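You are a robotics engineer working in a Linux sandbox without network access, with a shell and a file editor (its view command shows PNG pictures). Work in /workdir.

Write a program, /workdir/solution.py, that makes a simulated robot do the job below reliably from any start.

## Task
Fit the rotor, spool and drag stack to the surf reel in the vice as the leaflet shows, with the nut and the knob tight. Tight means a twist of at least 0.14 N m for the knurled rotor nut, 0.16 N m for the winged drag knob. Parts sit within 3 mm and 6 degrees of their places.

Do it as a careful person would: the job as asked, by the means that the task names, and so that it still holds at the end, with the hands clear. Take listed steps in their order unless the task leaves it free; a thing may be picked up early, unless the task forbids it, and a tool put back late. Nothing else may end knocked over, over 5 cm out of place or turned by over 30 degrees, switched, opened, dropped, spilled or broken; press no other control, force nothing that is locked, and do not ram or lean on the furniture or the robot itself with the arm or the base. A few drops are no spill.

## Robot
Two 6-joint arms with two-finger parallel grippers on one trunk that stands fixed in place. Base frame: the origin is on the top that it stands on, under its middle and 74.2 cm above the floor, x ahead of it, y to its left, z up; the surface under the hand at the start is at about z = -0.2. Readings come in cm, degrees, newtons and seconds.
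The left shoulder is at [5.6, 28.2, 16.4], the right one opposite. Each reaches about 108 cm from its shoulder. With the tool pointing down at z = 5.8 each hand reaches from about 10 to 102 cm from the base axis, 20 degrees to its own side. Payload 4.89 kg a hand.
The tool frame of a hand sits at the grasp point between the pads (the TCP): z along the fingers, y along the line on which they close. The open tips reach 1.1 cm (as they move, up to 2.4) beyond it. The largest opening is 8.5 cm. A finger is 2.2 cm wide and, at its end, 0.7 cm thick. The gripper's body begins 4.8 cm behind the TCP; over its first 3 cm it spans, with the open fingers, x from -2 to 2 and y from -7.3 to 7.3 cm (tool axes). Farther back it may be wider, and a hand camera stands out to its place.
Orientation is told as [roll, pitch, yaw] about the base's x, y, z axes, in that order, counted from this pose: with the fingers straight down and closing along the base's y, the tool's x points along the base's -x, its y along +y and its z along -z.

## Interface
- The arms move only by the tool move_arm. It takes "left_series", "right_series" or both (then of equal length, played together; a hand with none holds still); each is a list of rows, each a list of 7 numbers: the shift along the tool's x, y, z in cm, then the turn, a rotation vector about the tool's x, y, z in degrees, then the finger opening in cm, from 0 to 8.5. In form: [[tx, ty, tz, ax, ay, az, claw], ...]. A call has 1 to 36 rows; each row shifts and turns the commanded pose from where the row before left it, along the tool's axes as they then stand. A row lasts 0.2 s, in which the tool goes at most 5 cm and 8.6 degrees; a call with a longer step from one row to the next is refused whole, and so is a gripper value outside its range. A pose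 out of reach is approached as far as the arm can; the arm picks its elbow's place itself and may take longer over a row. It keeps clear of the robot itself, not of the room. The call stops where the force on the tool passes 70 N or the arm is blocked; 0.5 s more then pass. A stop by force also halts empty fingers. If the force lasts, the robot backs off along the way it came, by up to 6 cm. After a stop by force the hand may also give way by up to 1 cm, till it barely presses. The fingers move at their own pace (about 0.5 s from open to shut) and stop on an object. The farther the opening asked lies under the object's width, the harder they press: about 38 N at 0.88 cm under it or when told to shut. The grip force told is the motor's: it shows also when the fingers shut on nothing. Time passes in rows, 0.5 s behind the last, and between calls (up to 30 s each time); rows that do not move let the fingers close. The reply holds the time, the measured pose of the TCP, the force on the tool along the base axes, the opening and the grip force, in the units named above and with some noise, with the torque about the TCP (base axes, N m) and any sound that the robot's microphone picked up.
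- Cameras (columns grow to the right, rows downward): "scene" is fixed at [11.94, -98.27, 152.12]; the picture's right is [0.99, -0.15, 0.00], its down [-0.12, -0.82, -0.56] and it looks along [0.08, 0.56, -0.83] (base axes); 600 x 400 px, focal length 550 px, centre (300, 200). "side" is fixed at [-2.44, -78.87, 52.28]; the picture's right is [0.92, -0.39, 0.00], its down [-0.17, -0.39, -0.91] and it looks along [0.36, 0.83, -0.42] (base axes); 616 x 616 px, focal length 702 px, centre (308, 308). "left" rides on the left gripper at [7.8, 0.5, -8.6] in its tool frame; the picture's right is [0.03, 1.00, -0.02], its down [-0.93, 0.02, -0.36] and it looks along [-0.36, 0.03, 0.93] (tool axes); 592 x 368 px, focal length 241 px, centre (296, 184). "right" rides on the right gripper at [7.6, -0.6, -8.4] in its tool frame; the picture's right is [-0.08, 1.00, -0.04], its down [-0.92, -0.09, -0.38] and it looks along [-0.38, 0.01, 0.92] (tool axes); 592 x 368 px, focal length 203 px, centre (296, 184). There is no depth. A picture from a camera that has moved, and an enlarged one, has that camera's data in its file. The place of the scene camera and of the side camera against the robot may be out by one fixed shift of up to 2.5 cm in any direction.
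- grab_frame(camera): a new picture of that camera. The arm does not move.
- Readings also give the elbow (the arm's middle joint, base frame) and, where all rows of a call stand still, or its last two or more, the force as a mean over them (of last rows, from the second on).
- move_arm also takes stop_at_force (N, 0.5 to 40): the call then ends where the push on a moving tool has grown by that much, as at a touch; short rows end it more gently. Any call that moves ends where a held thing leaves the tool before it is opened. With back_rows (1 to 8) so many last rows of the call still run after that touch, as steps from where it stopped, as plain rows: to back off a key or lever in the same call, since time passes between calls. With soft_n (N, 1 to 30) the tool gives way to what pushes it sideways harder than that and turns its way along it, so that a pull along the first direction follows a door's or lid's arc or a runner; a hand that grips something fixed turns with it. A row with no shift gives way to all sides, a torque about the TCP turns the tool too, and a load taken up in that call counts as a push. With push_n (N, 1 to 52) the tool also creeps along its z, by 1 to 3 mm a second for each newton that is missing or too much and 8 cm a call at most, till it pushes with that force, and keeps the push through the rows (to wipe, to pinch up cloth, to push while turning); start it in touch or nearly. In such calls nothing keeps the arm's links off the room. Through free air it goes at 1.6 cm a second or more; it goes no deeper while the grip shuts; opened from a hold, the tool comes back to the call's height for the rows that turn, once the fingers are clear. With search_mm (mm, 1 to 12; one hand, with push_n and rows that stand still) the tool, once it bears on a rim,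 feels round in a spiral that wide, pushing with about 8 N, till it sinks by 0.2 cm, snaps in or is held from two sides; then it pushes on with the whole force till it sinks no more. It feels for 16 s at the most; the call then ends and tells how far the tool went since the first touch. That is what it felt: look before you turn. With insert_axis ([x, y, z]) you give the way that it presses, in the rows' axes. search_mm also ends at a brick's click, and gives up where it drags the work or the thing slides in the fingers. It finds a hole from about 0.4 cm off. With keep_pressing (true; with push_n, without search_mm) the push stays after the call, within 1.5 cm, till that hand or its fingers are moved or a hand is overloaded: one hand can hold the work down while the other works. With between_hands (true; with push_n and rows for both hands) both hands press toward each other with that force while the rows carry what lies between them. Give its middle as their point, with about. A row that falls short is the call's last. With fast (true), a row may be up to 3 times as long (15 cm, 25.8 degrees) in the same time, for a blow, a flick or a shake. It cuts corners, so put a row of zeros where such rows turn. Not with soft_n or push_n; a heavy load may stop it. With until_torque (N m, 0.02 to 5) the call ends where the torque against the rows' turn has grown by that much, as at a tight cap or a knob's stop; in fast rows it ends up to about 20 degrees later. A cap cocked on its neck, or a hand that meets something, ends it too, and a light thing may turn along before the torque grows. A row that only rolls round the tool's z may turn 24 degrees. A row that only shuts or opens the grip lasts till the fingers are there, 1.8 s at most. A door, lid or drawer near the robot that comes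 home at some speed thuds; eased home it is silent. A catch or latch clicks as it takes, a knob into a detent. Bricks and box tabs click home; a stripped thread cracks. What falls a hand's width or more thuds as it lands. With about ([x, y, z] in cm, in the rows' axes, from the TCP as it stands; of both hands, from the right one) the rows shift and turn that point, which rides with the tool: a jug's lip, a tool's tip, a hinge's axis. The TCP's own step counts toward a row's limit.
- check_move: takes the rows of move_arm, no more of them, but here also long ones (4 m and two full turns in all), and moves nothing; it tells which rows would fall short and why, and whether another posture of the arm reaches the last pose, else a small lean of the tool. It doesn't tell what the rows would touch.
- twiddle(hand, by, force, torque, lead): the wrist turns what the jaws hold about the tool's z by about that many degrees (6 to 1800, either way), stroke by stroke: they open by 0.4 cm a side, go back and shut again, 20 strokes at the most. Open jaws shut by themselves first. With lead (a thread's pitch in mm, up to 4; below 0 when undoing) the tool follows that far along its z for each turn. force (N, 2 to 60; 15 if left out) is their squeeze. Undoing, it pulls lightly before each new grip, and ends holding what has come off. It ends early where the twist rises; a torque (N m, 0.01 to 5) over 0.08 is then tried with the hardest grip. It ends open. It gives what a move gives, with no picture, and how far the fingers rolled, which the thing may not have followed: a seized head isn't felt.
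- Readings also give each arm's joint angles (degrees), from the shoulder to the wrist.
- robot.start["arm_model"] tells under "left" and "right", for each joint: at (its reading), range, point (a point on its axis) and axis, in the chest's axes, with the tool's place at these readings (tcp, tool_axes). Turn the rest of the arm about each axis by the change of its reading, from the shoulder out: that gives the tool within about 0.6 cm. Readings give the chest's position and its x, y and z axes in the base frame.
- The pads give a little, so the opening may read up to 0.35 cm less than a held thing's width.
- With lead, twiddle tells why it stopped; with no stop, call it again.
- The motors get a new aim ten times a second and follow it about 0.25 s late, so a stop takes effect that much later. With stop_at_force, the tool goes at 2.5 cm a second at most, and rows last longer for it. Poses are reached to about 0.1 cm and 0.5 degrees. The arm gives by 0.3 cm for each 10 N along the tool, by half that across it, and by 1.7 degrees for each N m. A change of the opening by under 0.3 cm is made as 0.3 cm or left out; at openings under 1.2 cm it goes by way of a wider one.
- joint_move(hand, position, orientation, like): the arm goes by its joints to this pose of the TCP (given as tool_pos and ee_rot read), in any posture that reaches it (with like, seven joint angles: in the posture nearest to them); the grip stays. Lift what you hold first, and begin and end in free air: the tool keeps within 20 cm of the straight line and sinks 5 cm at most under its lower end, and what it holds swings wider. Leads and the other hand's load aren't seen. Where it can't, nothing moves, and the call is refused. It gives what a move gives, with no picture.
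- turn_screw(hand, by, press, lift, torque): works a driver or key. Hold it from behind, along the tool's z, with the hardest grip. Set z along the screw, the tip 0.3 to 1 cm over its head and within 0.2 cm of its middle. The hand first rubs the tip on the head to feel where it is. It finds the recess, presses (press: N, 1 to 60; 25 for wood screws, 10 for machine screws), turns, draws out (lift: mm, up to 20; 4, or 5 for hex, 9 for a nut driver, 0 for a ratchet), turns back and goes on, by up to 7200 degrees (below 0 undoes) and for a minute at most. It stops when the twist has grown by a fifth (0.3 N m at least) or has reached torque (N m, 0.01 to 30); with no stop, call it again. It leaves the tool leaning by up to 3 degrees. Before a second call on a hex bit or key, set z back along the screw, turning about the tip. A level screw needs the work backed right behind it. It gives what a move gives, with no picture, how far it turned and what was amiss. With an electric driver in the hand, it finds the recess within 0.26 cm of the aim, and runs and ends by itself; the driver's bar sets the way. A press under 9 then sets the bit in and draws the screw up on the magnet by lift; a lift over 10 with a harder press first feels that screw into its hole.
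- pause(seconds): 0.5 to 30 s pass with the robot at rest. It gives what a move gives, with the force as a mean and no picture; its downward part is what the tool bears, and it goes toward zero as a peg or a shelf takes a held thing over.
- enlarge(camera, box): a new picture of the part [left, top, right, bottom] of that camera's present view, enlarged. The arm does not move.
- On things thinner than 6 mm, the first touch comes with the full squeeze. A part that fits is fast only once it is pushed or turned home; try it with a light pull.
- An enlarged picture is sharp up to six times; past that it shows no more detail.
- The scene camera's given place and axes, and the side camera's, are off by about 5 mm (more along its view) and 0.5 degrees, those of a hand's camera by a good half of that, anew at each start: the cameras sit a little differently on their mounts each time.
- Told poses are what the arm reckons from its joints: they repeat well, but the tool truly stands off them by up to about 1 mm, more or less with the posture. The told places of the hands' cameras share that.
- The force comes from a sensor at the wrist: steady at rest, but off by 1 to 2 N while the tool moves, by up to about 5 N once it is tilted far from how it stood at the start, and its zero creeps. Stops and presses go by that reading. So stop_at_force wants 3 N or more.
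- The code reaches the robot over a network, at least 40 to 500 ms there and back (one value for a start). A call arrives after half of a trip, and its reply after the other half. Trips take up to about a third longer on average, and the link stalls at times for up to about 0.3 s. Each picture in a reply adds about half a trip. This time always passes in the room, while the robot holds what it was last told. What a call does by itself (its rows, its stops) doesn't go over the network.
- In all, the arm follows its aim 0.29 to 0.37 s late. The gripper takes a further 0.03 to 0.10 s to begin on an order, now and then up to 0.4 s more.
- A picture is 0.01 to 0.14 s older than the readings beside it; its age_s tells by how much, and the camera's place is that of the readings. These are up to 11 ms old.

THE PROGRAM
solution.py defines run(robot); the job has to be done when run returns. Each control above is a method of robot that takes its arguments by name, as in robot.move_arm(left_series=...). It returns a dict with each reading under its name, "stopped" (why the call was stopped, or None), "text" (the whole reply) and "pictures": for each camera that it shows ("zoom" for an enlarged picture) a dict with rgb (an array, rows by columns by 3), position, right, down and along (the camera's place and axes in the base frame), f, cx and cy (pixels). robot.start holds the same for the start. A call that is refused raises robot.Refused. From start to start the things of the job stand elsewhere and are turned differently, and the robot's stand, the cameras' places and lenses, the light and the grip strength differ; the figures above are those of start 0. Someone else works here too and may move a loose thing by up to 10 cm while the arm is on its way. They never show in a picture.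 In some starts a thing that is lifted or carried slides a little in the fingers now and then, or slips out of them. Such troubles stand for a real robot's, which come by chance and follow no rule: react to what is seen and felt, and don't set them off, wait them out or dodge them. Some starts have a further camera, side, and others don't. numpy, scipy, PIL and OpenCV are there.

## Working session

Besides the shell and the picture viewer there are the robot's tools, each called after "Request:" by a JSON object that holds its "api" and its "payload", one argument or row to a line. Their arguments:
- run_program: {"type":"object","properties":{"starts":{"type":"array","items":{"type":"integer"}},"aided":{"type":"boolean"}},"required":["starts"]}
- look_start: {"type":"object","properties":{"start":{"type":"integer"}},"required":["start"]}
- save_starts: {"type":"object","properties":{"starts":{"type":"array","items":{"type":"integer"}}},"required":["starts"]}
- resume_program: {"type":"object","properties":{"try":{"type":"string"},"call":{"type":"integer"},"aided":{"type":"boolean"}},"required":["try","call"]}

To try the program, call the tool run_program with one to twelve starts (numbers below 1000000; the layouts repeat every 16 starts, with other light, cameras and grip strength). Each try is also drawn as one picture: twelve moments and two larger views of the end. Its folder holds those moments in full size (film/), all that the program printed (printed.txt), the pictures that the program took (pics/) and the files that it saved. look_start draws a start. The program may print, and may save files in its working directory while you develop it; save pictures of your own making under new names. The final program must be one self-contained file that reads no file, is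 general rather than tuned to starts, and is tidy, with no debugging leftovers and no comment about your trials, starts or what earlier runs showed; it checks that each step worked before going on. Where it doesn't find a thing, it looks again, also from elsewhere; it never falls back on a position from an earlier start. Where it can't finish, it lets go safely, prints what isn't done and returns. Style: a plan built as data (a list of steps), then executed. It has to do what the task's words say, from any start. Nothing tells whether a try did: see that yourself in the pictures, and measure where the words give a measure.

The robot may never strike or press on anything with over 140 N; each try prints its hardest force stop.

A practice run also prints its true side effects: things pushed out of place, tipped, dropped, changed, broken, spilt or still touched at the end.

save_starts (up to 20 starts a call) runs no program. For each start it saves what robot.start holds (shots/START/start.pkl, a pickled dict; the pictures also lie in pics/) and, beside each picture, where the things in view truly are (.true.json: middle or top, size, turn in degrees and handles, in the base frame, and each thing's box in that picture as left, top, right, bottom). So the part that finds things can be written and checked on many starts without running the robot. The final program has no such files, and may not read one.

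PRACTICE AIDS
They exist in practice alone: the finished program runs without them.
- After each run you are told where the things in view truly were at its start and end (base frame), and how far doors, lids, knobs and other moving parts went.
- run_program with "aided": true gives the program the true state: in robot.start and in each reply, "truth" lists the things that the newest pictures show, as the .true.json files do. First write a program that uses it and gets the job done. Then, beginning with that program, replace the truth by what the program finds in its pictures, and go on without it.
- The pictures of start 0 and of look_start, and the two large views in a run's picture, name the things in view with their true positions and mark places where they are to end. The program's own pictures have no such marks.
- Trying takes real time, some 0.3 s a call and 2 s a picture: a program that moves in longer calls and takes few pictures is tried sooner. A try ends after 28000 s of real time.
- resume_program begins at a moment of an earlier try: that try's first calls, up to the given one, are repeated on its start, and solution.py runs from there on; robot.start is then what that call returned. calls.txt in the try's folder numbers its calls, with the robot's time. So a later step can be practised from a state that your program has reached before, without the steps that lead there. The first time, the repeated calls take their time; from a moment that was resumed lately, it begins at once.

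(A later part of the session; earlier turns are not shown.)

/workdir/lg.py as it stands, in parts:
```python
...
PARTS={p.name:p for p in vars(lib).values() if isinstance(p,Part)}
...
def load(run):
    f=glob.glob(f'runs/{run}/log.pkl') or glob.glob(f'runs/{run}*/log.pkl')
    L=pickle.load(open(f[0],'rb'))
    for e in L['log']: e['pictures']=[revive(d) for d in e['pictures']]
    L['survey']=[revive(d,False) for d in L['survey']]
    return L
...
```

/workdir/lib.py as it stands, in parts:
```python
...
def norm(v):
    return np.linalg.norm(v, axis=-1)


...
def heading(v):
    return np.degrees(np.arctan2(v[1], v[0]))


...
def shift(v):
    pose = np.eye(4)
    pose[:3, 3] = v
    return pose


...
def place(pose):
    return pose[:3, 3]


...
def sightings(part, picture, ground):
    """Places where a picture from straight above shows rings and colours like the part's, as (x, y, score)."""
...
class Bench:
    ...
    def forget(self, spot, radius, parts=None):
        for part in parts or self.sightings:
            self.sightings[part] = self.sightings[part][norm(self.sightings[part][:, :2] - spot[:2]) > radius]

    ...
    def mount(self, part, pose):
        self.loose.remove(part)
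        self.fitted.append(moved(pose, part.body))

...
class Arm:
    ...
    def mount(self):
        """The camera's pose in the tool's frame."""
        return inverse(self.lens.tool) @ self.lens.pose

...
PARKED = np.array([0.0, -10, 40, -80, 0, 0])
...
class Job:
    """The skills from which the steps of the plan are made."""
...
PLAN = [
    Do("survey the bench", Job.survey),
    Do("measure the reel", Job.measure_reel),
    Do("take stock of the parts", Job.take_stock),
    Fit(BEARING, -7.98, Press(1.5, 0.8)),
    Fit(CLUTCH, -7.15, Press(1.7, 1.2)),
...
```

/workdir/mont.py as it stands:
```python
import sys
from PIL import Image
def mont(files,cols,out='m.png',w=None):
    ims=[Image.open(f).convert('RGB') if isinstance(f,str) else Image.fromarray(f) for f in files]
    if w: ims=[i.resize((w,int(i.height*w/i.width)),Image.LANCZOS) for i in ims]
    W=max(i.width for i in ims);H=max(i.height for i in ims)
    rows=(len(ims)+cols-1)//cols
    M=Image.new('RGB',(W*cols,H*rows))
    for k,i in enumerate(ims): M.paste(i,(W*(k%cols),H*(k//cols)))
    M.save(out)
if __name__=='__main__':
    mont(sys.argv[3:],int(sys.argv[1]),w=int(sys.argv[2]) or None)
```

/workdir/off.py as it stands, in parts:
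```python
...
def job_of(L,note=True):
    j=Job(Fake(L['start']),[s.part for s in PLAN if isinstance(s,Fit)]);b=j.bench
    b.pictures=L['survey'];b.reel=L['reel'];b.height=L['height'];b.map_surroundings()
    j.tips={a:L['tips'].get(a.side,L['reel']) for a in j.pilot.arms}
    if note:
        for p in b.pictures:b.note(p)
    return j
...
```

```bash
cd /workdir && cat src/e_arm.py src/f_pilot.py src/h_plan.py x_trace.py
```

```text
# ---------------------------------------------------------------- the arms

class Linkage:
    """An arm's kinematics in its elbow-up posture.

    A posture is (swing, shoulder, elbow, pitch of the wrist, side lean of the tool, roll of the tool).
    """

    def __init__(self, start, side):
        model = start["arm_model"][side]
        points = np.array(model["point"])
        self.shoulder = start["chest position"] + points[0] @ np.array(start["chest axes"])
        self.inward = -np.sign(self.shoulder[1])
        self.offset = abs((points[5] - points[0]) @ model["axis"][1])
        self.upper = norm(np.cross(points[3] - points[1], model["axis"][1]))
        self.fore = norm(points[4] - points[3])
        self.wrist = abs((points[6] - points[5]) @ model["axis"][5])
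        self.hand = abs((model["tcp"] - points[5]) @ model["axis"][6])
        self.elbow_limit, self.roll_limit = model["range"][3][1], model["range"][6][1]

    def _axes(self, swing):
        return level(swing), level(swing + 90)

    def posture(self, tool, spare=2):
        """The posture for a tool pose, or None if the arm cannot take it with room to spare."""
        centre = place(tool) - self.hand * tool[:3, 2] - self.shoulder
        if norm(centre[:2]) < self.offset + 1 + spare / 2:
            return None
        swing = heading(centre) - self.inward * np.degrees(np.arcsin(self.offset / norm(centre[:2])))
        ahead, left = self._axes(swing)
        link = unit(np.cross(tool[:3, 2], left))
        out, up = (centre - self.wrist * link) @ np.c_[ahead, Z]
        cosine = (out ** 2 + up ** 2 - self.upper ** 2 - self.fore ** 2) / (2 * self.upper * self.fore)
        elbow = np.arccos(np.clip(cosine, -1, 1))
        if not 5 * spare < np.degrees(elbow) < self.elbow_limit - spare:
            return None
        shoulder = np.arctan2(out, up) - np.arctan2(self.fore * np.sin(elbow), self.upper + self.fore * np.cos(elbow))
        pitch = np.arctan2(-link[2], link @ ahead)
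        roll = np.arctan2(tool[:3, 1] @ link, -tool[:3, 0] @ link)
        if abs(np.degrees(roll)) > self.roll_limit - 2 * spare:
            return None
        return np.r_[swing, np.degrees([shoulder, elbow, pitch, np.arcsin(tool[:3, 2] @ left), roll])]

    def joints(self, posture):
        """The places of elbow and wrist in the arm's plane, the step to the upper arm's plane, and the tool."""
        ahead, left = self._axes(posture[0])
        shoulder, fore = np.radians([posture[1], posture[1] + posture[2]])
        elbow = self.shoulder + self.upper * (np.sin(shoulder) * ahead + np.cos(shoulder) * Z)
        wrist = elbow + self.fore * (np.sin(fore) * ahead + np.cos(fore) * Z)
        step = self.inward * self.offset * left
        tool = (shift(wrist + step) @ turn(Z * posture[0]) @ turn(Y * posture[3]) @ shift(X * self.wrist)
                @ turn(X * posture[4]) @ hand_down(-Z * self.hand, -posture[5]))
        return elbow, wrist, step, tool

    def tool(self, posture):
        return self.joints(posture)[3]

    def shape(self, posture):
        """The arm as balls: shoulder and upper arm, forearm, wrist."""
        elbow, wrist, step, tool = self.joints(posture)
        centre, along = carry(tool, -Z * self.hand), tool[:3, 2]
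        upper = [rod(self.shoulder, self.shoulder + 1.1 * step, 6.6), rod(self.shoulder + step, elbow + step, 5.8)]
        fore = [rod(elbow + 1.1 * step, elbow, 6.4), rod(elbow, wrist, 4.8)]
        end = [rod(wrist - 0.1 * step, wrist + step, 4.6), rod(wrist + step, centre, 4.6),
               rod(centre - 2 * along, centre + 8 * along, 4.3)]
        return [np.concatenate(group) for group in (upper, fore, end)]

    @cached_property
    def foot(self):
        ground = self.shoulder * [1, 1, 0]
        return np.concatenate([rod(ground + Z * 3, self.shoulder + Z, 7),
                               moved(shift(ground), block((-9.5, 9.5), (-9.5, 9.5), (-0.6, 0.6), ball=0.6))])


class Arm:
    """One arm with its gripper and camera. All moves are reckoned from the measured pose."""

    def __init__(self, robot, readings, side):
        self.robot, self.readings, self.side = robot, readings, side
        self.linkage = Linkage(robot.start, side)
        self.camera = Camera()
        self.claw = WIDE_OPEN
        self.load = None   # the part in the fingers and its pose in the tool's frame
        self.lens = Picture(robot.start["pictures"][side], self.camera, self.tool, self.opening)

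    @property
    def tool(self):
        pose = shift(self.readings[self.side + "_tool_pos"])
        pose[:3, :3] = Rotation.from_euler("xyz", self.readings[self.side + "_ee_rot"], degrees=True).as_matrix()
        return pose @ hand_down([0, 0, 0])

    @property
    def posture(self):
        posture = self.linkage.posture(self.tool, spare=-1)
        if posture is None:
            raise Trouble(f"the {self.side} arm is in a posture from which no way is known")
        return posture

    @property
    def mount(self):
        """The camera's pose in the tool's frame."""
        return inverse(self.lens.tool) @ self.lens.pose

    @property
    def opening(self):
        return self.readings[self.side + "_grip_width"]

    @property
    def force(self):
        return np.array(self.readings[self.side + "_force"])

    @property
    def moment(self):
        return np.array(self.readings[self.side + "_moment"])

    def boxes(self):
        """Boxes round the hand and what it holds."""
        if self.load is None:
            return hand_boxes(max(self.opening, self.claw))
        part, held = self.load
        return np.concatenate([hand_boxes(self.opening), [bounds_of(moved(held, part.body))]])

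    def call(self, control, **arguments):
        try:
            reply = getattr(self.robot, control)(**arguments)
        except self.robot.Refused as refusal:
            raise Trouble(f"{control} was refused: {refusal}") from refusal
        self.readings.update(reply)
        return reply

    def rows(self, poses):
        steps = [inverse(a) @ b for a, b in itertools.pairwise([self.tool, *poses])]
        return [[*map(float, place(step)), *map(float, rotvec_of(step)), float(self.claw)] for step in steps]

    def play(self, poses, **options):
        """Moves through the poses, one a row. Returns why the move was stopped, or None."""
        rows = self.rows(poses)
        for first in range(0, len(rows), 36):
            stopped = self.call("move_arm", **{self.side + "_series": rows[first:first + 36]}, **options)["stopped"]
            if stopped and "left the tool" in stopped:
                self.load = None
                raise Lost("a part slipped out of the fingers")
            if stopped:
                return stopped
        return None

    def line(self, goal, pace, spin=7.0):
        """Poses on the straight way to the goal, at most a pace apart."""
        start = self.tool
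        way, twist = place(goal) - place(start), rotvec_of(inverse(start) @ goal)
        count = int(max(1, np.ceil(norm(way) / pace), np.ceil(norm(twist) / spin)))
        return [shift(way * t) @ start @ turn(twist * t) for t in np.arange(1, count + 1) / count]

    def roll(self, degrees):
        """Poses on a turn about the tool's own axis."""
        return [self.tool @ turn(Z * part) for part in np.linspace(0, degrees, int(abs(degrees) / 21) + 2)[1:]]

    def follow(self, poses, **options):
        """Moves through free air, comes to rest and checks that the hand has arrived."""
        stopped = self.play([*poses, poses[-1]], **options)
        miss = inverse(self.tool) @ poses[-1]
        if stopped or norm(place(miss)) > 0.8 or norm(rotvec_of(miss)) > 3:
            raise Trouble(f"the {self.side} hand did not get there: {stopped or 'it fell short'}")

    def glide(self, goal, pace=3.0):
        self.follow(self.line(goal, pace))

    def settle(self, goal):
        """Takes out the small error that a longer move leaves."""
        for _ in range(3):
            miss = inverse(self.tool) @ goal
            if norm(place(miss)) < 0.025 and norm(rotvec_of(miss)) < 0.25:
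                return
            self.glide(goal, 1.5)

    def feel(self, goal, force, pace=0.15):
        """Moves slowly towards the goal. Tells whether it met this force on the way."""
        return self.play(self.line(goal, pace), stop_at_force=force) is not None

    def grip(self, opening):
        self.claw = float(np.clip(opening, 0, WIDE_OPEN))
        self.play([self.tool] * 2)

    def release(self, opening):
        self.load = None
        self.grip(opening)

    def rest(self, seconds=0.5):
        self.call("pause", seconds=seconds)

    def look(self, box=None):
        if box is None:
            raw = self.call("grab_frame", camera=self.side)["pictures"][self.side]
        else:
            raw = self.call("enlarge", camera=self.side, box=[int(round(v)) for v in box])["pictures"]["zoom"]
        return Picture(raw, self.camera, self.tool, self.opening)

    def look_at(self, point, radius):
        """An enlarged picture of the ball with this radius round the point."""
        as_at_start = carry(self.lens.tool @ inverse(self.tool), point)
        distance = norm(as_at_start - place(self.lens.pose))
        size = self.lens.size
        half = size * np.clip(radius * self.lens.f / distance / size[1], 1 / 12, 1 / 2)
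        middle = np.clip(self.lens.project(as_at_start), half, size - half)
        return self.look([*(middle - half), *(middle + half)])


# ---------------------------------------------------------------- finding ways

PARKED = np.array([0.0, -10, 40, -80, 0, 0])
CAMERA_POLE = np.concatenate([drum(5.8, 0, 8), block((-5, 7), (-2.6, 2.6), (8, 10.6), ball=0.6), balls((-8, 0, 12), 4.5),
                              rod((0, 0, 12), (-14.5, 0, 78), 2.5), rod((-14.5, 0, 78), (-14.5, 0, 110), 2.5)])


def crowding(gap):
    """How much a narrow gap counts against a pose."""
    return 3 * max(1.2 - gap, 0) ** 2 + 0.1 * max(2.5 - gap, 0)


class Pilot:
    """Moves the arms clear of the workplace. One arm works at a time; the other stands upright."""

    def __init__(self, robot, bench):
        readings = dict(robot.start)
        self.bench = bench
        self.arms = [Arm(robot, readings, side) for side in ("left", "right")]

    def other(self, arm):
        return self.arms[arm is self.arms[0]]

    def surroundings(self, arm, without=None):
        other = self.other(arm).linkage
        return np.concatenate([self.bench.obstacles(without), CAMERA_POLE, other.foot, *other.shape(PARKED)])

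    def gaps(self, arm, posture, boxes, obstacles):
        """The gaps round the arm in this posture; its links have to keep more distance than the hand.

        They are: hand to the low things on the bench, hand to obstacles, hand to the arm's own base,
        wrist to that base, links to obstacles, and anything to the walls.
        """
        if posture is None:
            return np.full(6, -np.inf)
        tool = arm.linkage.tool(posture)
        upper, fore, wrist = arm.linkage.shape(posture)
        own, links = np.concatenate([upper, arm.linkage.foot]), np.concatenate([upper, fore, wrist])
        outermost = np.concatenate([links, balls(carry(tool, corners_of(boxes)), 0)])
        to_walls = self.bench.walls[:, 2] - outermost[:, :2] @ self.bench.walls[:, :2].T - outermost[:, 3:]
        return np.array([np.min(outermost[:, 2] - outermost[:, 3]) - self.bench.height - LOW_THINGS,
                         *(gaps_to_boxes(boxes, tool, shape).min(initial=AMPLE) for shape in (obstacles, own)),
                         gap_between(swollen(wrist, 3.3), own), gap_between(swollen(links, 1), obstacles),
                         to_walls.min(initial=AMPLE) - 1])

    def room(self, arm, tool, boxes, obstacles, low=False):
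        """The least gap round the arm with its tool at this pose. A hand that works low down is let near the bench."""
        return self.gaps(arm, arm.linkage.posture(tool), boxes, obstacles)[int(low):].min()

    def way(self, arm, goal):
        """Postures that lead to the goal, as directly as the room allows."""
        obstacles, boxes, start = self.surroundings(arm), arm.boxes(), arm.posture
        ends = [(end, self.gaps(arm, end, boxes, obstacles) - 0.3) for end in (start, goal)]

        def roomy(posture):
            """A gap that is narrow at an end may stay so, except that the hand has to get away from things."""
            allowed = np.min([gaps + (np.arange(6) < 2) * 0.15 * length([posture, end]) for end, gaps in ends], axis=0)
            return np.all(self.gaps(arm, posture, boxes, obstacles) >= np.minimum(allowed, ROOMY))

        def detours(posture):
            tool = arm.linkage.tool(posture)
            outward = unit((place(tool) - arm.linkage.shoulder) * [1, 1, 0])
            steps = [Z * 0, Z * 7, -7 * tool[:3, 2], Z * 15, -15 * tool[:3, 2], Z * 26, Z * 18 + 12 * outward]
            return [p for step in steps if (p := arm.linkage.posture(shift(step) @ tool, spare=0)) is not None]

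        def length(stops):
            return norm(np.diff([place(arm.linkage.tool(stop)) for stop in stops], axis=0)).sum()

        def clear(a, b):
            count = int(max(length([a, b]) / 2.5, np.abs(a - b).max() / 8)) + 2
            return all(map(roomy, np.linspace(a, b, count)[1:]))

        for stops in sorted(([start, a, b, goal] for a in detours(start) for b in detours(goal)), key=length):
            if all(clear(a, b) for a, b in itertools.pairwise(stops)):
                return stops
        raise Trouble(f"the {arm.side} arm has no clear way")

    def swing(self, arm, goal):
        poses = []
        for a, b in itertools.pairwise(self.way(arm, goal)):
            if np.abs(a - b).max() > 0.05:
                steps = [inverse(p) @ q for p, q in itertools.pairwise(map(arm.linkage.tool, np.linspace(a, b, 21)))]
                count = int(20 * max(max(norm(place(step)) / 4.3, norm(rotvec_of(step)) / 7.6) for step in steps)) + 1
                poses += [arm.linkage.tool(p) for p in [*np.linspace(a, b, count + 1)[1:], b]]
        if poses:
            arm.follow(poses[:-1])

    def park(self, arm):
        if np.abs(arm.posture - PARKED).max() > 3:
            self.swing(arm, PARKED)

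    def travel(self, arm, tool):
        goal = arm.linkage.posture(tool)
        if goal is None:
            raise Trouble(f"a pose is out of the {arm.side} arm's reach")
        self.park(self.other(arm))
        self.arm = arm
        self.swing(arm, goal)

    def can_stand(self, arm, tool, boxes=hand_boxes(WIDE_OPEN)):
        return self.room(arm, tool, boxes, self.surroundings(arm)) >= ROOMY

    def standoff(self, arm, tool, way, least):
        """The nearest pose along this way from the tool's, at least so far off, where the hand has ample room."""
        obstacles = self.surroundings(arm)
        poses = [shift(way * distance) @ tool for distance in np.arange(least, least + 16, 1.5)]
        gaps = [self.gaps(arm, arm.linkage.posture(pose), arm.boxes(), obstacles) for pose in poses]
        return poses[np.argmin(np.sum(np.minimum(np.subtract(gaps, ROOMY), 0) ** 2, axis=1))]

    def look_down(self, x, y, arms):
        """A wide and a closer picture from straight above this spot, by the first of the arms that gets there."""
        for arm in arms:
            tool = frame(Y, X, -Z, np.array([x, y, 48.0])) @ inverse(arm.mount)
            if self.can_stand(arm, tool):
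                with contextlib.suppress(Trouble):
                    arm.claw = WIDE_OPEN
                    self.travel(arm, tool)
                    return [arm.look(), arm.look(np.r_[arm.lens.size / 4, arm.lens.size * 3 / 4])]
        return []

    def viewpoint(self, arm, target, radius, sights):
        """A handy pose from which the camera has a free view of the target, well aside from the given sights."""
        obstacles = np.concatenate([self.surroundings(arm, target), arm.linkage.foot])
        offsets = obstacles[:, :3] - target
        yaw = heading(target - arm.linkage.shoulder) - np.clip(arm.posture[5], -90, 90)
        choices = []
        for slant, azimuth in itertools.product((17, 30, 45), range(0, 360, 30)):
            sight = carry(turn(Z * azimuth) @ turn(Y * slant), -Z)
            if any(angle_between(sight, other) < 28 for other in sights):
                continue
            beside = (norm(np.cross(offsets, sight)) - obstacles[:, 3])[offsets @ sight < -1]
            hidden = np.clip(1 - np.min(beside, initial=99) / (radius + 0.4), 0, 2)
            for distance, spin in itertools.product((19, 27), (0, 70, -70)):
                upright = hand_down([0, 0, 0], yaw + spin)
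                aim = carry(upright, Z * distance - place(arm.mount))
                tool = shift(target) @ swivel(aim, sight) @ upright @ shift(-Z * distance)
                effort = angle_between(aim, sight) + 0.1 * abs(spin) + 0.5 * norm(place(tool) - place(arm.tool))
                choices.append((effort + slant + 2 * distance + 150 * hidden, tool))
        return next((tool for _, tool in sorted(choices, key=lambda c: c[0]) if self.can_stand(arm, tool)), None)

    def close_up(self, arm, target, radius, earlier):
        """One more enlarged picture of the target, from another side than the earlier ones."""
        tool = self.viewpoint(arm, target, radius, [target - place(picture.pose) for picture in earlier])
        if tool is None:
            raise Trouble(f"the {arm.side} hand has no view of a spot")
        arm.claw = WIDE_OPEN
        self.travel(arm, tool)
        picture = arm.look_at(target, 1.15 * radius + 1.3)
        picture.mask(self.surroundings(arm, target), target)
        return picture

    def close_ups(self, arm, target, radius):
        first = self.close_up(arm, target, radius, [])
        return [first, self.close_up(arm, target, radius, [first])]


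# ---------------------------------------------------------------- the plan

THREAD_PITCH = 0.1
THREAD_LENGTH = 0.62


@dataclass(frozen=True)
class Do:
    what: str
    skill: object

    def __str__(self):
        return self.what

    def execute(self, job):
        self.skill(job)


@dataclass(frozen=True)
class Press:
    """How a part is pressed home: the fingers' opening, the height of the face they meet, how far down they get."""
    opening: float
    face: float
    deepest: float = DEEPEST


@dataclass(frozen=True)
class Fit:
    """Put a part on the shaft. Its foot ends at the height seat, counted from the shaft's tip."""
    part: Part
    seat: float
    press: Press
    yaw: float = None   # its turn against the reel, if that matters

    def __str__(self):
        return f"fit the {self.part.name}"

    def execute(self, job):
        job.fit(self)


@dataclass(frozen=True)
class Tighten:
    """Screw a part down to its seat, with at least this twist (N m)."""
    part: Part
    seat: float
    press: Press
    twist: float

    def __str__(self):
        return f"tighten the {self.part.name}"

    def execute(self, job):
        job.tighten(self)


INTO_THE_SPOOL = Press(1.1, 0.15, deepest=-1.4)
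PLAN = [
    Do("survey the bench", Job.survey),
    Do("measure the reel", Job.measure_reel),
    Do("take stock of the parts", Job.take_stock),
    Fit(BEARING, -7.98, Press(1.5, 0.8)),
    Fit(CLUTCH, -7.15, Press(1.7, 1.2)),
    Fit(HOOD, -7.6, Press(1.7, 1.85)),
    Fit(ROTOR, -7.33, Press(1.7, 2.15), yaw=0),
    Fit(NUT, -4.53, Press(1.4, 1.35)),
    Tighten(NUT, -5.15, Press(1.4, 1.35), twist=0.14),
    Fit(CLICK, -3.78, Press(1.2, 0.75)),
    Fit(SPOOL, -5.15, Press(4.0, 4.35)),
    Fit(CARBON, -2.58, INTO_THE_SPOOL),
    Fit(STEEL, -2.43, INTO_THE_SPOOL),
    Fit(CARBON, -2.28, INTO_THE_SPOOL),
    Fit(BRONZE, -2.13, INTO_THE_SPOOL),
    Fit(CARBON, -1.98, INTO_THE_SPOOL),
    Fit(PLATE, -1.8, Press(1.2, 0.6)),
    Fit(KNOB, -0.55, Press(1.4, 2.3)),
    Tighten(KNOB, -1.17, Press(1.4, 2.3), twist=0.16),
    Do("take the hands away", Job.withdraw),
]


def run(robot):
    job = Job(robot, [step.part for step in PLAN if isinstance(step, Fit)])
    for index, step in enumerate(PLAN):
        try:
            step.execute(job)
        except Trouble as trouble:
            print(f"Could not {step}: {trouble}.")
            print("Not done: " + "; ".join(map(str, PLAN[index:])) + ".")
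            for way_out in (job.let_go, job.withdraw):
                with contextlib.suppress(Trouble):
                    way_out()
            return
        print(f"Done: {step}.")


# ---- development tracing
import pickle, time, traceback
LOG = []; np.set_printoptions(suppress=True, linewidth=200)
def _trace(self, tag, part, pose, pictures, **values):
    rd = self.pilot.arm.readings
    truth = [t for t in rd.get("truth", []) if part is not None and t["name"] == part.name] if pictures else []
    if pose is not None and truth:
        truth = [min(truth, key=lambda t: norm(place(pose) - t["centre"]))]
    if tag in ("twist", "stroke"):
        values["true"] = [(t["yaw"], t["foot_top_z"][0]) for t in rd.get("truth", []) if ("nut" in t["name"] or "knob" in t["name"]) and t["centre"][2] > 10]
    if tag == "gripped": values["g"] = rd[self.pilot.arm.side + "_grasp_force"]
    f = lambda v: np.round(v, 2) if isinstance(v, (float, np.ndarray, np.floating)) else v
    print(f"  [{len(LOG)} c{CALLS[0]} t{rd['clock']:.0f}] {tag}", *(f"{k}={f(v)}" for k, v in values.items() if k[0] != "_"),
          *([f"at {place(pose).round(2)} tilt {tilt_of(pose):.1f} yaw {heading(pose[:3, 0]):.1f}"] if pose is not None and pictures and tag != "grasp" else []),
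          *([f"TRUE {t['centre'][:2]} {t['foot_top_z'][0]} tilt {t['tilt']} yaw {t['yaw']}" for t in truth] if tag != "grasp" else []), flush=True)
    LOG.append(dict(tag=tag, part=part and part.name, pose=pose, values=values, truth=truth, pictures=[_pack(p) for p in pictures]))
def _pack(p):
    return {k: getattr(p, k) for k in ("tool", "opening", "rgb", "size", "f", "centre", "told")} | {"corr": p.camera.correction, "mask": np.packbits(p.unhidden)}
Job.trace = _trace
CALLS = [0]; MOVES = []; SEEN = []
_call = Arm.call
def _counted(self, control, **arguments):
    CALLS[0] += 1
    reply = _call(self, control, **arguments)
    for line in reply["text"].split("\n"):
        if any(w in line for w in ("sound", "heard", "thud", "out of reach", "search")): print("     NOTE", CALLS[0], line[:170])
    MOVES.append((CALLS[0], self.side, control, {k: v for k, v in arguments.items() if "series" not in k}, self.tool, reply["text"]))
    for t in reply.get("truth", []): SEEN.append((CALLS[0], t)) if control in ("enlarge", "grab_frame") or reply.get("stopped") else 0
    if reply.get("stopped") and not any(k in arguments for k in ("stop_at_force", "until_torque")): print("     STOP", CALLS[0], reply["stopped"][:70], place(self.tool))
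    return reply
Arm.call = _counted
_init = Job.__init__
JOBS = []
def _new(self, *a):
    _init(self, *a); JOBS.append(self)
Job.__init__ = _new
_run = run
def run(robot):
    t = time.time()
    try:
        _run(robot)
    except Exception:
        traceback.print_exc(file=__import__("sys").stdout)
    finally:
        j = JOBS[0]
        pickle.dump(dict(log=LOG, moves=MOVES, seen=SEEN, reel=j.bench.reel, height=j.bench.height, tips={a.side: v for a, v in j.tips.items()}, walls=j.bench.walls,
                         survey=[_pack(p) for p in j.bench.pictures], start=robot.start), open("log.pkl", "wb"))
        print(f"real {time.time() - t:.0f} s, cpu {time.process_time():.0f} s" + "\n" * 1 + " " * 4000)
```

```bash
cd /workdir && cat ov.sh pr.py mv.py v2.py off.py ed.py build.sh; grep -n "Traceback" -A14 runs/023_start32/printed.txt | cut -c1-160; python pr.py 023_start32 | tail -30
```

```text
#!/bin/bash
# overview of a run: ./ov.sh 023
for d in runs/$1_*; do echo "== ${d#runs/} $(grep -c '^Done' $d/printed.txt)/20"; grep -E "^(Trying|Could|[A-Za-z]*Error)|NOTE|STOP" $d/printed.txt | tr -s ' ' | cut -c1-150 | uniq -c | sed 's/^ *1 //'; done
import sys,re,glob
# compact view of printed.txt: python pr.py RUN [from-word [to-word]]
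f=(glob.glob(f'runs/{sys.argv[1]}/printed.txt')+glob.glob(f'runs/{sys.argv[1]}*/printed.txt'))[0]
T=open(f).read()
if len(sys.argv)>2: T=T[T.index(sys.argv[2]):]
if len(sys.argv)>3: T=T[:T.index(sys.argv[3])]
last=None
for l in T.split('\n'):
    l=re.sub(' +',' ',l).strip()
    if not l: continue
    m=re.match(r'\[(\d+) c(\d+) t\d+\] (\w+) ?(.*)',l)
    if not m: print('\n'+l[:170],end='');last=None;continue
    i,c,tag,r=m.groups()
    if tag in('twist','stroke'):
        print((f' |{tag}@{c}' if last!=tag else '')+' '+re.search(r'M=(\S+)',r)[1]+'!'*('True' in r),end='')
    else:
        if tag!='released': r=r.split(' at [')[0]
        print(f' |{i}:{tag}@{c}',r.replace('support=','s').replace('colour=','c'),end='')
    last=tag
print()
from off import *
# python mv.py RUN a b : compact moves
L=pickle.load(open(glob.glob(f'runs/{sys.argv[1]}/log.pkl')[0],'rb'))
for m in L['moves']:
    if int(sys.argv[2])<=m[0]<=int(sys.argv[3]) and m[2] not in('enlarge','grab_frame'):
        T=m[5].split('\n');g=lambda k:[l.split(': ')[1] for l in T if l.startswith(m[1]+k)][0]
        print(m[0],m[1][0],m[2][:4],m[3] or '',place(m[4]),m[4][:3,2],'F',g('_force'),'M',g('_moment'),'w',g('_grip_w'),'J',g('_joint'),*[l[:150] for l in T if not l.startswith(('left_','right_','clock','chest','stops so','left joints','right joints'))])
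from off import *
# python v2.py cols width RUN:i,i,.. RUN:i ...
ims=[]
for a in sys.argv[3:]:
    r,idx=a.split(':');L=load(r)
    for i in idx.split(','):
        e=L['log'][int(i)]
        for p in e['pictures']:
            im=draw(PARTS[e['part']],e['pose'],p,im=bright(p),text=f"{r} {i} {e['tag']}")
            if '_local' in e['values'] and e['values']['_local'] is not None:
                for u in p.project(e['values']['_clutter'][:,:3]): cv2.circle(im,u.astype(int).tolist(),2,(0,0,255),-1)
                wire(im,p,finger_boxes(PARTS[e['part']].grips[0].width+1)[:2],e['pose']@e['values']['_local'])
            ims.append(im)
mont(ims,int(sys.argv[1]),w=int(sys.argv[2]))
from lg import *
np.set_printoptions(suppress=True,linewidth=170,precision=2)
class Fake:
    class Refused(Exception): pass
    def __init__(s,start): s.start=start
def job_of(L,note=True):
    j=Job(Fake(L['start']),[s.part for s in PLAN if isinstance(s,Fit)]);b=j.bench
    b.pictures=L['survey'];b.reel=L['reel'];b.height=L['height'];b.map_surroundings()
    j.tips={a:L['tips'].get(a.side,L['reel']) for a in j.pilot.arms}
    if note:
        for p in b.pictures:b.note(p)
    return j
def put(arm,tool):
    arm.readings[arm.side+'_tool_pos']=place(tool);arm.readings[arm.side+'_ee_rot']=Rotation.from_matrix((tool@hand_down([0,0,0]))[:3,:3]).as_euler('xyz',degrees=True)
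def silhouette(im,p,shape,col=(255,0,0)):
    m=np.zeros(im.shape[:2],np.uint8);d=carry(inverse(p.pose),shape[:,:3])[:,2];ok=d>shape[:,3]+2
    for u,r in zip(p.project(shape[ok,:3]),p.f*shape[ok,3]/d[ok]):
        if np.abs(u).max()<1e4: cv2.circle(m,u.astype(int).tolist(),int(r),1,-1)
    cv2.drawContours(im,cv2.findContours(m,cv2.RETR_EXTERNAL,cv2.CHAIN_APPROX_NONE)[0],-1,col,1);return im
def wire(im,p,boxes,pose,col=(0,255,0)):
    for b in boxes:
        c=p.project(carry(pose,grid(*b)))
        for ax in range(3):
            for u,v in np.moveaxis(c,ax,2).reshape(-1,2,2):
                if max(np.abs(u).max(),np.abs(v).max())<1e4: cv2.line(im,u.astype(int).tolist(),v.astype(int).tolist(),col,1,cv2.LINE_AA)
    return im
def bright(p): return np.ascontiguousarray((255*np.clip(p.colours/230,0,1)**.7).astype(np.uint8))
class F:
    def __init__(s,n): import glob; s.n=(glob.glob(f'src/{n}*')+[n])[0]; s.s=open(s.n).read()
    def __enter__(s): return s
    def __exit__(s,*a):
        if a[0] is None: open(s.n,'w').write(s.s)
    def rep(s,old,new):
        assert s.s.count(old)==1,(s.s.count(old),old); s.s=s.s.replace(old,new)
    def cut(s,a,b,new=''):
        i=s.s.index(a); j=s.s.index(b,i) if b else len(s.s); s.s=s.s[:i]+new+s.s[j:]
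#!/bin/bash
cd /workdir; cat src/*.py > lib.py; cat lib.py "$@" > solution.py
146:Traceback (most recent call last):
147-  File "solution.py", line 1792, in run
148-    _run(robot)
149-    ~~~~^^^^^^^
150-  File "solution.py", line 1741, in run
151-    step.execute(job)
152-    ~~~~~~~~~~~~^^^^^
153-  File "solution.py", line 1694, in execute
154-    job.fit(self)
155-    ~~~~~~~^^^^^^
156-  File "solution.py", line 1563, in fit
157-    grasp, pose = self.choose_grasp(part, pose, pictures, failed)
158-                  ~~~~~~~~~~~~~~~~~^^^^^^^^^^^^^^^^^^^^^^^^^^^^^^
159-  File "solution.py", line 1357, in choose_grasp
160-    self.trace("grasp", part, pose, pictures, cost=grasp.cost, side=grasp.arm.side, tilt=angle_between(-Z, grasp.local[:3, 2]), _clutter=clutter, _local=gra
Done: tighten the knurled rotor nut. |65:inspect@315 s1.0 c0.99 foot=0.06 |66:grasp@315 cost=0.03 side=left tilt=0.0 |67:hover@321 s0.99 c0.99 d=[ 0. 0.02 -0.01] |68:gripped@323 w=2.16 F=[-0.3 -0.3 0.5] g=30.8 |69:held@328 s0.94 c0.99 d=[0.06 0.02 0.02] r=[-0.78 1.88 -0.02] |70:down@332 hit=False foot=-0.81 F=[-0.2 -0.2 0.7] |71:down@333 foot=-3.73 F=[ 0.1 -0.3 0.8] |72:pressed@338 excess=-0.0 F=[-0.5 0. 1.4]
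Done: fit the click wheel. |73:inspect@343 s0.94 c0.99 foot=0.76 |74:grasp@343 cost=0.01 side=left tilt=0.0 |75:hover@349 s0.91 c0.99 d=[ 0.01 -0.02 0.06] |76:gripped@351 w=5.88 F=[ 0.5 -0.3 0.7] g=30.6 |77:held@356 s0.82 c0.99 d=[ 0.06 -0.02 -0.05] r=[ 0.1 -0.26 0.01] |78:down@360 hit=False foot=-0.93 F=[-0.1 0. -0.9] |79:down@361 foot=-2.48 F=[-0.4 0.1 -0.8] |80:pressed@366 excess=-0.04 F=[0.3 0.3 1.6]
Done: fit the surf reel spool. |81:inspect@371 s0.88 c0.99 foot=1.69 |82:grasp@371 cost=0.02 side=left tilt=0.0 |83:hover@377 s0.92 c0.99 d=[ 0.03 0.03 -0.02] |84:gripped@379 w=3.24 F=[ 0.4 -0.1 0.3] g=30.6
NOTE 382 heard: thud
STOP 382 stopped in row 15 (left hand): the held thing left the tool; the comma [28.71 -0.32 21.01]
Trying again: a part slipped out of the fingers. |85:seated@383 s0.58 c0.06 |86:seated@385 s0.61 c0.0 |87:seated@387 s0.66 c0.0 |88:pressed@390 excess=-0.01 F=[0. 0.1 0.4] |89:seated@392 s0.74 c0.3 |90:seated@394 s0.7 c0.0 |91:seated@396 s0.66 c0.0 |92:inspect@403 s0.95 c0.99 foot=1.61 |93:grasp@403 cost=0.0 side=left tilt=0.0 |94:hover@409 s0.97 c0.99 d=[-0.03 0.01 0.03] |95:gripped@411 w=3.28 F=[0.2 0.1 0.7] g=30.7 |96:held@416 s0.84 c0.99 d=[-0. -0. -0.01] r=[-0.07 -1.04 -0.01] |97:down@420 hit=True foot=-0.52 F=[-0.2 -0.2 1.1] |98:seated@423 s0.74 c0.81
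Done: fit the carbon drag disc. |99:inspect@427 s0.96 c0.99 foot=1.62 |100:grasp@427 cost=0.02 side=left tilt=0.0 |101:hover@433 s0.96 c0.99 d=[-0.03 -0. -0.02] |102:gripped@435 w=3.24 F=[ 0. -0.2 0.4] g=30.7 |103:held@440 s0.92 c0.99 d=[-0.04 -0.08 -0.02] r=[ 2.08 -1.05 -0. ] |104:down@444 hit=True foot=-0.24 F=[-0.2 -0.1 0.8]
STOP 445 stopped in row 2 (left hand): it sank and bears again, or is held from [28.8 -0.36 17.43] |105:searched@445 foot=-0.53 F=[ 0.3 -1.1 1.6] text=stopped in row 2 (left hand): it sank and bears again, or is held from two sides; the commanded pose is now the measured one |106:seated@448 s0.84 c0.83
Done: fit the steel drag disc. |107:inspect@452 s0.95 c0.99 foot=1.66 |108:grasp@452 cost=0.01 side=left tilt=0.0 |109:hover@458 s0.88 c0.99 d=[-0.02 0.02 -0.01] |110:gripped@460 w=3.28 F=[ 0. -0.5 0.8] g=30.4 |111:held@465 s0.83 c0.99 d=[0.03 0.01 0. ] r=[-0.13 -0.52 0. ] |112:down@469 hit=True foot=-0.19 F=[-0.4 -0.1 0.8]
STOP 470 stopped in row 2 (left hand): it sank and bears again, or is held from [28.76 -0.35 17.42] |113:searched@470 foot=-0.59 F=[ 0. -0.3 1.1] text=stopped in row 2 (left hand): it sank and bears again, or is held from two sides; the commanded pose is now the measured one |114:seated@473 s0.82 c0.87
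Done: fit the carbon drag disc. |115:inspect@477 s0.95 c0.99 foot=1.65 |116:grasp@477 cost=0.26 side=left tilt=10.0 |117:hover@483 s0.9 c0.99 d=[ 0. 0.05 -0.02] |118:gripped@485 w=3.28 F=[ 0.1 -0.5 0.5] g=30.9 |119:held@490 s0.79 c0.99 d=[0.05 0.08 0.01] r=[-1. -0.84 -0.58] |120:down@494 hit=True foot=-0.39 F=[ 0. -0.7 1.9] |121:seated@497 s0.8 c0.87
Done: fit the bronze drag disc. |122:inspect@501 s0.9 c0.99 foot=0.06
Traceback (most recent call last):
File "solution.py", line 1792, in run
_run(robot)
~~~~^^^^^^^
File "solution.py", line 1741, in run
step.execute(job)
~~~~~~~~~~~~^^^^^
File "solution.py", line 1694, in execute
job.fit(self)
~~~~~~~^^^^^^
File "solution.py", line 1563, in fit
grasp, pose = self.choose_grasp(part, pose, pictures, failed)
~~~~~~~~~~~~~~~~~^^^^^^^^^^^^^^^^^^^^^^^^^^^^^^
File "solution.py", line 1357, in choose_grasp
self.trace("grasp", part, pose, pictures, cost=grasp.cost, side=grasp.arm.side, tilt=angle_between(-Z, grasp.local[:3, 2]), _clutter=clutter, _local=grasp.local)
~~~~~~~~~~~^^^^^^^
TypeError: 'NoneType' object is not subscriptable
real 879 s, cpu 47 s
```

```bash
cd /workdir && for d in runs/01[189]_* runs/02*; do n=$(grep -c '^Done' $d/printed.txt); s=$(grep "left the tool" $d/printed.txt | tr -s ' ' | sed 's/stopped in row//; s/the held thing.*comma//' | tr '\n' ';'); k=$(grep -c '\] slid' $d/printed.txt); m=$(grep -c 'has been moved' $d/printed.txt); echo "${d#runs/} done=$n slid=$k moved=$m $s"; done; cat runs/023_start32/calls.txt | sed -n '498,503p' | cut -c1-200; ls runs/023_start32
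```

```text
011_start4 done=0 slid=0 moved=0 
018_start3 done=3 slid=0 moved=0  STOP 66  7 (left hand): nded pose is now the measured one;Could not fit the pinion bearing: the left hand did not get there:  7 (left hand): nded pose is now the measured one.;
019_start0 done=20 slid=0 moved=0 
019_start1 done=20 slid=0 moved=0 
019_start13 done=20 slid=0 moved=0 
019_start14 done=20 slid=0 moved=0 
019_start2 done=20 slid=0 moved=0 
019_start25 done=20 slid=0 moved=0 
019_start5 done=20 slid=0 moved=0 
019_start7 done=20 slid=0 moved=0 
020_start1 done=0 slid=0 moved=0 
021_start3 done=8 slid=0 moved=0 
021_start4 done=20 slid=1 moved=1 
022_start32 done=8 slid=1 moved=0 
022_start33 done=3 slid=0 moved=0 
022_start34 done=8 slid=0 moved=0 
022_start37 done=7 slid=1 moved=0 
022_start38 done=8 slid=0 moved=0 
022_start39 done=3 slid=0 moved=0 
022_start40 done=8 slid=0 moved=0 
022_start42 done=8 slid=1 moved=0 
022_start43 done=8 slid=1 moved=1 
022_start44 done=8 slid=1 moved=0 
022_start46 done=8 slid=0 moved=0 
022_start47 done=8 slid=1 moved=0 
023_start32 done=15 slid=0 moved=0  STOP 149  5 (right hand):  [ 41.61 -11.28 16.27]; STOP 382  15 (left hand):  [28.71 -0.32 21.01];
023_start33 done=20 slid=1 moved=0 
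023_start37 done=20 slid=0 moved=0 
023_start38 done=17 slid=0 moved=0 
023_start39 done=20 slid=0 moved=0 
023_start40 done=20 slid=1 moved=0 
023_start46 done=17 slid=0 moved=0  STOP 713  4 (left hand): n [24.27 5.44 7.3 ];
023_start51 done=20 slid=0 moved=0 
023_start57 done=20 slid=1 moved=0 
023_start61 done=20 slid=0 moved=0 
498 984.6 s move_arm
499 984.9 s enlarge
500 988.7 s move_arm
501 988.9 s enlarge
calls.txt
film
film.png
log.pkl
pics
printed.txt
solution.py
```

```bash
cd /workdir && cat x_common.py; sed -n 1,40p lg.py; cat > t28.py <<'E'
from off import *
# last true pose of each thing seen in a run
for r in sys.argv[1:]:
    L=pickle.load(open(f'runs/{r}/log.pkl','rb'));tip=place(L['reel']);print(r,tip,heading(L['reel'][:3,0]))
    last={}
    for c,t in L['seen']:
        if norm(np.array(t['centre'][:2])-tip[:2])<2: last[(t['name'],round(t['foot_top_z'][0]*5) if 'carbon' in t['name'] else 0)]=(c,t)
    for k,(c,t) in last.items(): print('  ',c,k[0],np.round(np.array(t['centre'])-tip,2),'foot',round(t['foot_top_z'][0]-tip[2],2),'tilt',t['tilt'],'yaw',t['yaw'])
E
python t28.py 023_start40
```

```text
import pickle
def hop(a,goal,z=22):
    t=a.tool
    if t[2,3]<z: a.glide(shift(Z*(z-t[2,3]))@t,4)
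    q0=a.linkage.posture(a.tool);q1=a.linkage.posture(shift(Z*max(0,z-goal[2,3]))@goal)
    T=[a.linkage.tool(q0+(q1-q0)*s) for s in np.linspace(0,1,41)]
    n=int(np.ceil(40*max(max(norm(place(u)-place(v))/4.3,norm(rotvec_of(inverse(u)@v))/7.5) for u,v in zip(T,T[1:]))))
    a.follow([a.linkage.tool(q0+(q1-q0)*s) for s in np.linspace(0,1,n+1)[1:]])
    if goal[2,3]<z:a.glide(goal,3)
def st(a,tag=''):
    print(tag,'t',a.readings['clock'],'p',place(a.tool),'F',a.force,'M',a.moment,'w',a.opening,a.readings[a.side+'_grasp_force'])
def setup(robot):
    rd=dict(robot.start);L,R=Arm(robot,rd,'left'),Arm(robot,rd,'right')
    R.camera.correction=shift([.263,.027,-.238])@turn([-.242,-.098,-.317])
    return L,R
from lib import *
import lib,pickle,glob,sys
from mont import mont
PARTS={p.name:p for p in vars(lib).values() if isinstance(p,Part)}
def revive(d,mask=True):
    p=Picture.__new__(Picture);p.__dict__.update({k:v for k,v in d.items() if k not in('mask','corr')});p.camera=Camera(d['corr'])
    if mask: p.unhidden=np.unpackbits(d['mask'])[:p.size.prod()].reshape(p.rgb.shape[:2]).copy()
    return p
def load(run):
    f=glob.glob(f'runs/{run}/log.pkl') or glob.glob(f'runs/{run}*/log.pkl')
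    L=pickle.load(open(f[0],'rb'))
    for e in L['log']: e['pictures']=[revive(d) for d in e['pictures']]
    L['survey']=[revive(d,False) for d in L['survey']]
    return L
def draw(part,pose,p,col=(255,0,255),im=None,text=None):
    if im is None:
        im=p.rgb.copy()
        c,_=cv2.findContours(1-p.unhidden,cv2.RETR_LIST,cv2.CHAIN_APPROX_NONE);cv2.drawContours(im,c,-1,(0,255,255),1)
    if pose is not None:
      for u in p.project(carry(pose,outline(part,pose,p)[0])):
        if np.abs(u).max()<5000: cv2.circle(im,tuple(np.round((u-.5)*8).astype(int)),7,col,-1,cv2.LINE_AA,3)
    if text: cv2.putText(im,text,(4,16),0,.5,(255,255,0),1,cv2.LINE_AA)
    return im
def show(L,idx,cols=3,w=592):
    ims=[]
    for i in idx:
        e=L['log'][i]
        for p in e['pictures']: ims.append(draw(PARTS[e['part']],e['pose'],p,text=f"{i} {e['tag']}"))
    mont(ims,cols,w=w)
if __name__=='__main__':
    show(load(sys.argv[1]),[int(a) for a in sys.argv[4:]],int(sys.argv[2]),int(sys.argv[3]))
023_start40 [28.92  0.83 16.1 ] 10.75
   690 pinion bearing [-0.02 -0.03 -7.6 ] foot -8.0 tilt 0 yaw -52.0
   690 roller clutch [ 0.08  0.07 -6.4 ] foot -7.2 tilt 0 yaw 98.0
   690 clutch hood [ 0.08  0.07 -6.7 ] foot -7.6 tilt 0 yaw -178.0
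   690 surf reel rotor [ 0.78  0.07 -4.4 ] foot -7.3 tilt 0 yaw -81.0
   690 knurled rotor nut [-0.02 -0.03 -4.5 ] foot -5.2 tilt 0 yaw -170.0
   690 click wheel [-0.02 -0.03 -3.4 ] foot -3.8 tilt 0 yaw -19.0
   690 surf reel spool [ 0.08 -0.03 -3.  ] foot -5.2 tilt 0 yaw 101.0
   449 carbon drag disc [-0.02  0.07  1.1 ] foot 1.0 tilt 0 yaw -85.0
   386 carbon drag disc [-0.02 -0.03 -0.6 ] foot -0.7 tilt 0 yaw -50.0
   690 carbon drag disc [-0.02 -0.03 -2.5 ] foot -2.6 tilt 0 yaw -50.0
   690 steel drag disc [ 0.08 -0.03 -2.4 ] foot -2.5 tilt 0 yaw -71.0
   526 carbon drag disc [-0.02  0.07 -0.5 ] foot -0.6 tilt 0 yaw 52.0
   690 carbon drag disc [ 0.08 -0.03 -2.2 ] foot -2.3 tilt 0 yaw -84.0
   690 bronze drag disc [-0.02 -0.03 -2.1 ] foot -2.2 tilt 0 yaw -90.0
   522 carbon drag disc [-0.02 -0.03  1.  ] foot 0.9 tilt 0 yaw 53.0
   690 carbon drag disc [-0.02  0.07 -1.9 ] foot -2.0 tilt 0 yaw 50.0
   690 pressure plate [ 0.08 -0.03 -1.6 ] foot -1.9 tilt 0 yaw 37.0
   690 winged drag knob [-0.02 -0.03  0.  ] foot -1.2 tilt 0 yaw -119.0
```

```bash
cd /workdir && cat > mkres.py <<'E'
# python mkres.py RUN_startN first_step [last_step] -> x_resume.py (build: ./build.sh x_resume.py [exp.py] x_trace.py)
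from off import *
import base64,zlib
L=load(sys.argv[1]);first=int(sys.argv[2]);last=int(sys.argv[3]) if len(sys.argv)>3 else 99
j=job_of(L);b=j.bench
done=[s for s in PLAN[:first] if isinstance(s,Fit)]
left={}
for s in done: left[s.part.name]=left.get(s.part.name,0)+1
for e in L['log']:
    if e['tag']=='gripped' and e['part'] in left: b.forget(place(e['pose']),PARTS[e['part']].radius+.7)
corr={}
for e,side in zip([e for e in L['log'] if e['tag']=='gauge'],('right','left')): corr[side]=e['pictures'][0].camera.correction
st={k:v for k,v in L['start'].items() if k not in('pictures','truth','text')}
st['pictures']={s:dict(L['start']['pictures'][s],rgb=np.zeros_like(L['start']['pictures'][s]['rgb'])) for s in('left','right')}
S=dict(start=st,reel=b.reel,height=b.height,walls=b.walls,backdrop=b.backdrop.astype(np.float32),bare=b.bare,sightings={p.name:v for p,v in b.sightings.items()},tips=L['tips'],corr=corr)
open('x_resume.py','w').write(f'''

import pickle, base64, zlib
_S = pickle.loads(zlib.decompress(base64.b85decode({base64.b85encode(zlib.compress(pickle.dumps(S)))!r})))
_FULL = PLAN; PLAN = PLAN[{first}:{last}+1]
class _R:
    def __init__(s, robot): s._r = robot; s.start = _S["start"]
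    def __getattr__(s, k): return getattr(s._r, k)
_init0 = Job.__init__
def _resumed(self, robot, parts):
    _init0(self, _R(robot), [s.part for s in _FULL if isinstance(s, Fit)])
    b = self.bench
    for k in ("reel", "height", "walls", "backdrop", "bare"): setattr(b, k, _S[k])
    b.backdrop = b.backdrop.astype(float)
    b.sightings = {{p: _S["sightings"][p.name] for p in b.sightings}}
    for a in self.pilot.arms:
        a.camera.correction = _S["corr"][a.side]; self.tips[a] = _S["tips"][a.side]
    for s in _FULL[:{first}]:
        if isinstance(s, Fit): self.yaws[s.part] = 0; b.mount(s.part, b.reel @ shift(Z * s.seat))
    self.pilot.arm.readings.update(robot.pause(seconds=0.5))
    self.pilot.arm = max(self.pilot.arms, key=lambda a: np.abs(a.posture - PARKED).max())
Job.__init__ = _resumed
''')
E
python pr.py 023_start46 "Done: fit the pressure" | cut -c1-700; python pr.py 023_start38 "Done: fit the pressure" | head -4 | cut -c1-400
```

```text
Done: fit the pressure plate. |130:inspect@530 s0.87 c0.65 foot=-0.08 |131:grasp@530 cost=8.59 side=left tilt=40.0 |132:hover@536 s0.84 c0.87 d=[-0.06 -0.02 0.04]
Trying again: the fingers met something beside the winged drag knob. |133:inspect@547 s0.54 c0.74 foot=-0.1 |134:inspect@554 s0.89 c0.85 foot=-0.06 |135:grasp@554 cost=9.2 side=right tilt=58.0
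Trying again: the hand met something on its way to the winged drag knob. |136:inspect@568 s0.51 c0.61 foot=0.16 |137:inspect@586 s0.51 c0.71 foot=-0.06 |138:inspect@593 s0.9 c0.85 foot=-0.11 |139:grasp@593 cost=11.42 side=right tilt=30.0
Trying again: the hand met something on its way to the winged drag knob. |140:inspect@607 s0.89 c0.85 foot=-0.09 |141:grasp@607 cost=11.19 side=left tilt=40.0 |142:inspect@612 s0.86 c0.84 foot=0.02 |143:hover@618 s0.8 c0.82 d=[-0.05 0.05 -0.01]
Trying again: the fingers met something beside the winged drag knob. |144:inspect@631 s0.85 c0.63 foot=-0.06 |145:grasp@631 cost=11.52 side=right tilt=58.0 |146:inspect@636 s0.85 c0.85 foot=-0.06 |147:hover@643 s0.9 c0.88 d=[ 0.03 -0.01 0.02] |148:gripped@645 w=0.0 F=[-0.1 -0.4 -1.5] g=23.9
Trying again: the fingers did not shut squarely on the winged drag knob. |149:inspect@651 s0.53 c0.66 foot=0.18 |150:inspect@667 s0.52 c0.6 foot=0.29 |151:inspect@677 s0.52 c0.68 foot=-0.1 |152:inspect@692 s0.52 c0.37 foot=-0.1 |153:inspect@703 s0.72 c0.62 foot=-0.03 |154:grasp@703 cost=14.64 side=left tilt=30.0 |155:hover@709 s0.44 c0.0 d=[ 0. -0.02 0.03] |156:gripped@711 w=4.22 F=[0.8 0.1 0.9] g=28.8
STOP 713 stopped in row 4 (left hand): the held thing left the tool; the comman [24.27 5.44 7.3 ]
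Trying again: a part slipped out of the fingers.
Could not fit the winged drag knob: the winged drag knob is nowhere to be seen.
Not done: fit the winged drag knob; tighten the winged drag knob; take the hands away.
real 1225 s, cpu 96 s

Done: fit the pressure plate. |130:inspect@536 s0.85 c0.87 foot=0.0 |131:grasp@536 cost=1.63 side=left tilt=40.0
Trying again: the left hand has no view of a spot. |132:inspect@546 s0.88 c0.87 foot=-0.01 |133:grasp@546 cost=1.63 side=left tilt=40.0
Trying again: the left hand has no view of a spot. |134:inspect@559 s0.89 c0.89 foot=0.04 |135:grasp@559 cost=1.63 side=left tilt=40.0
```

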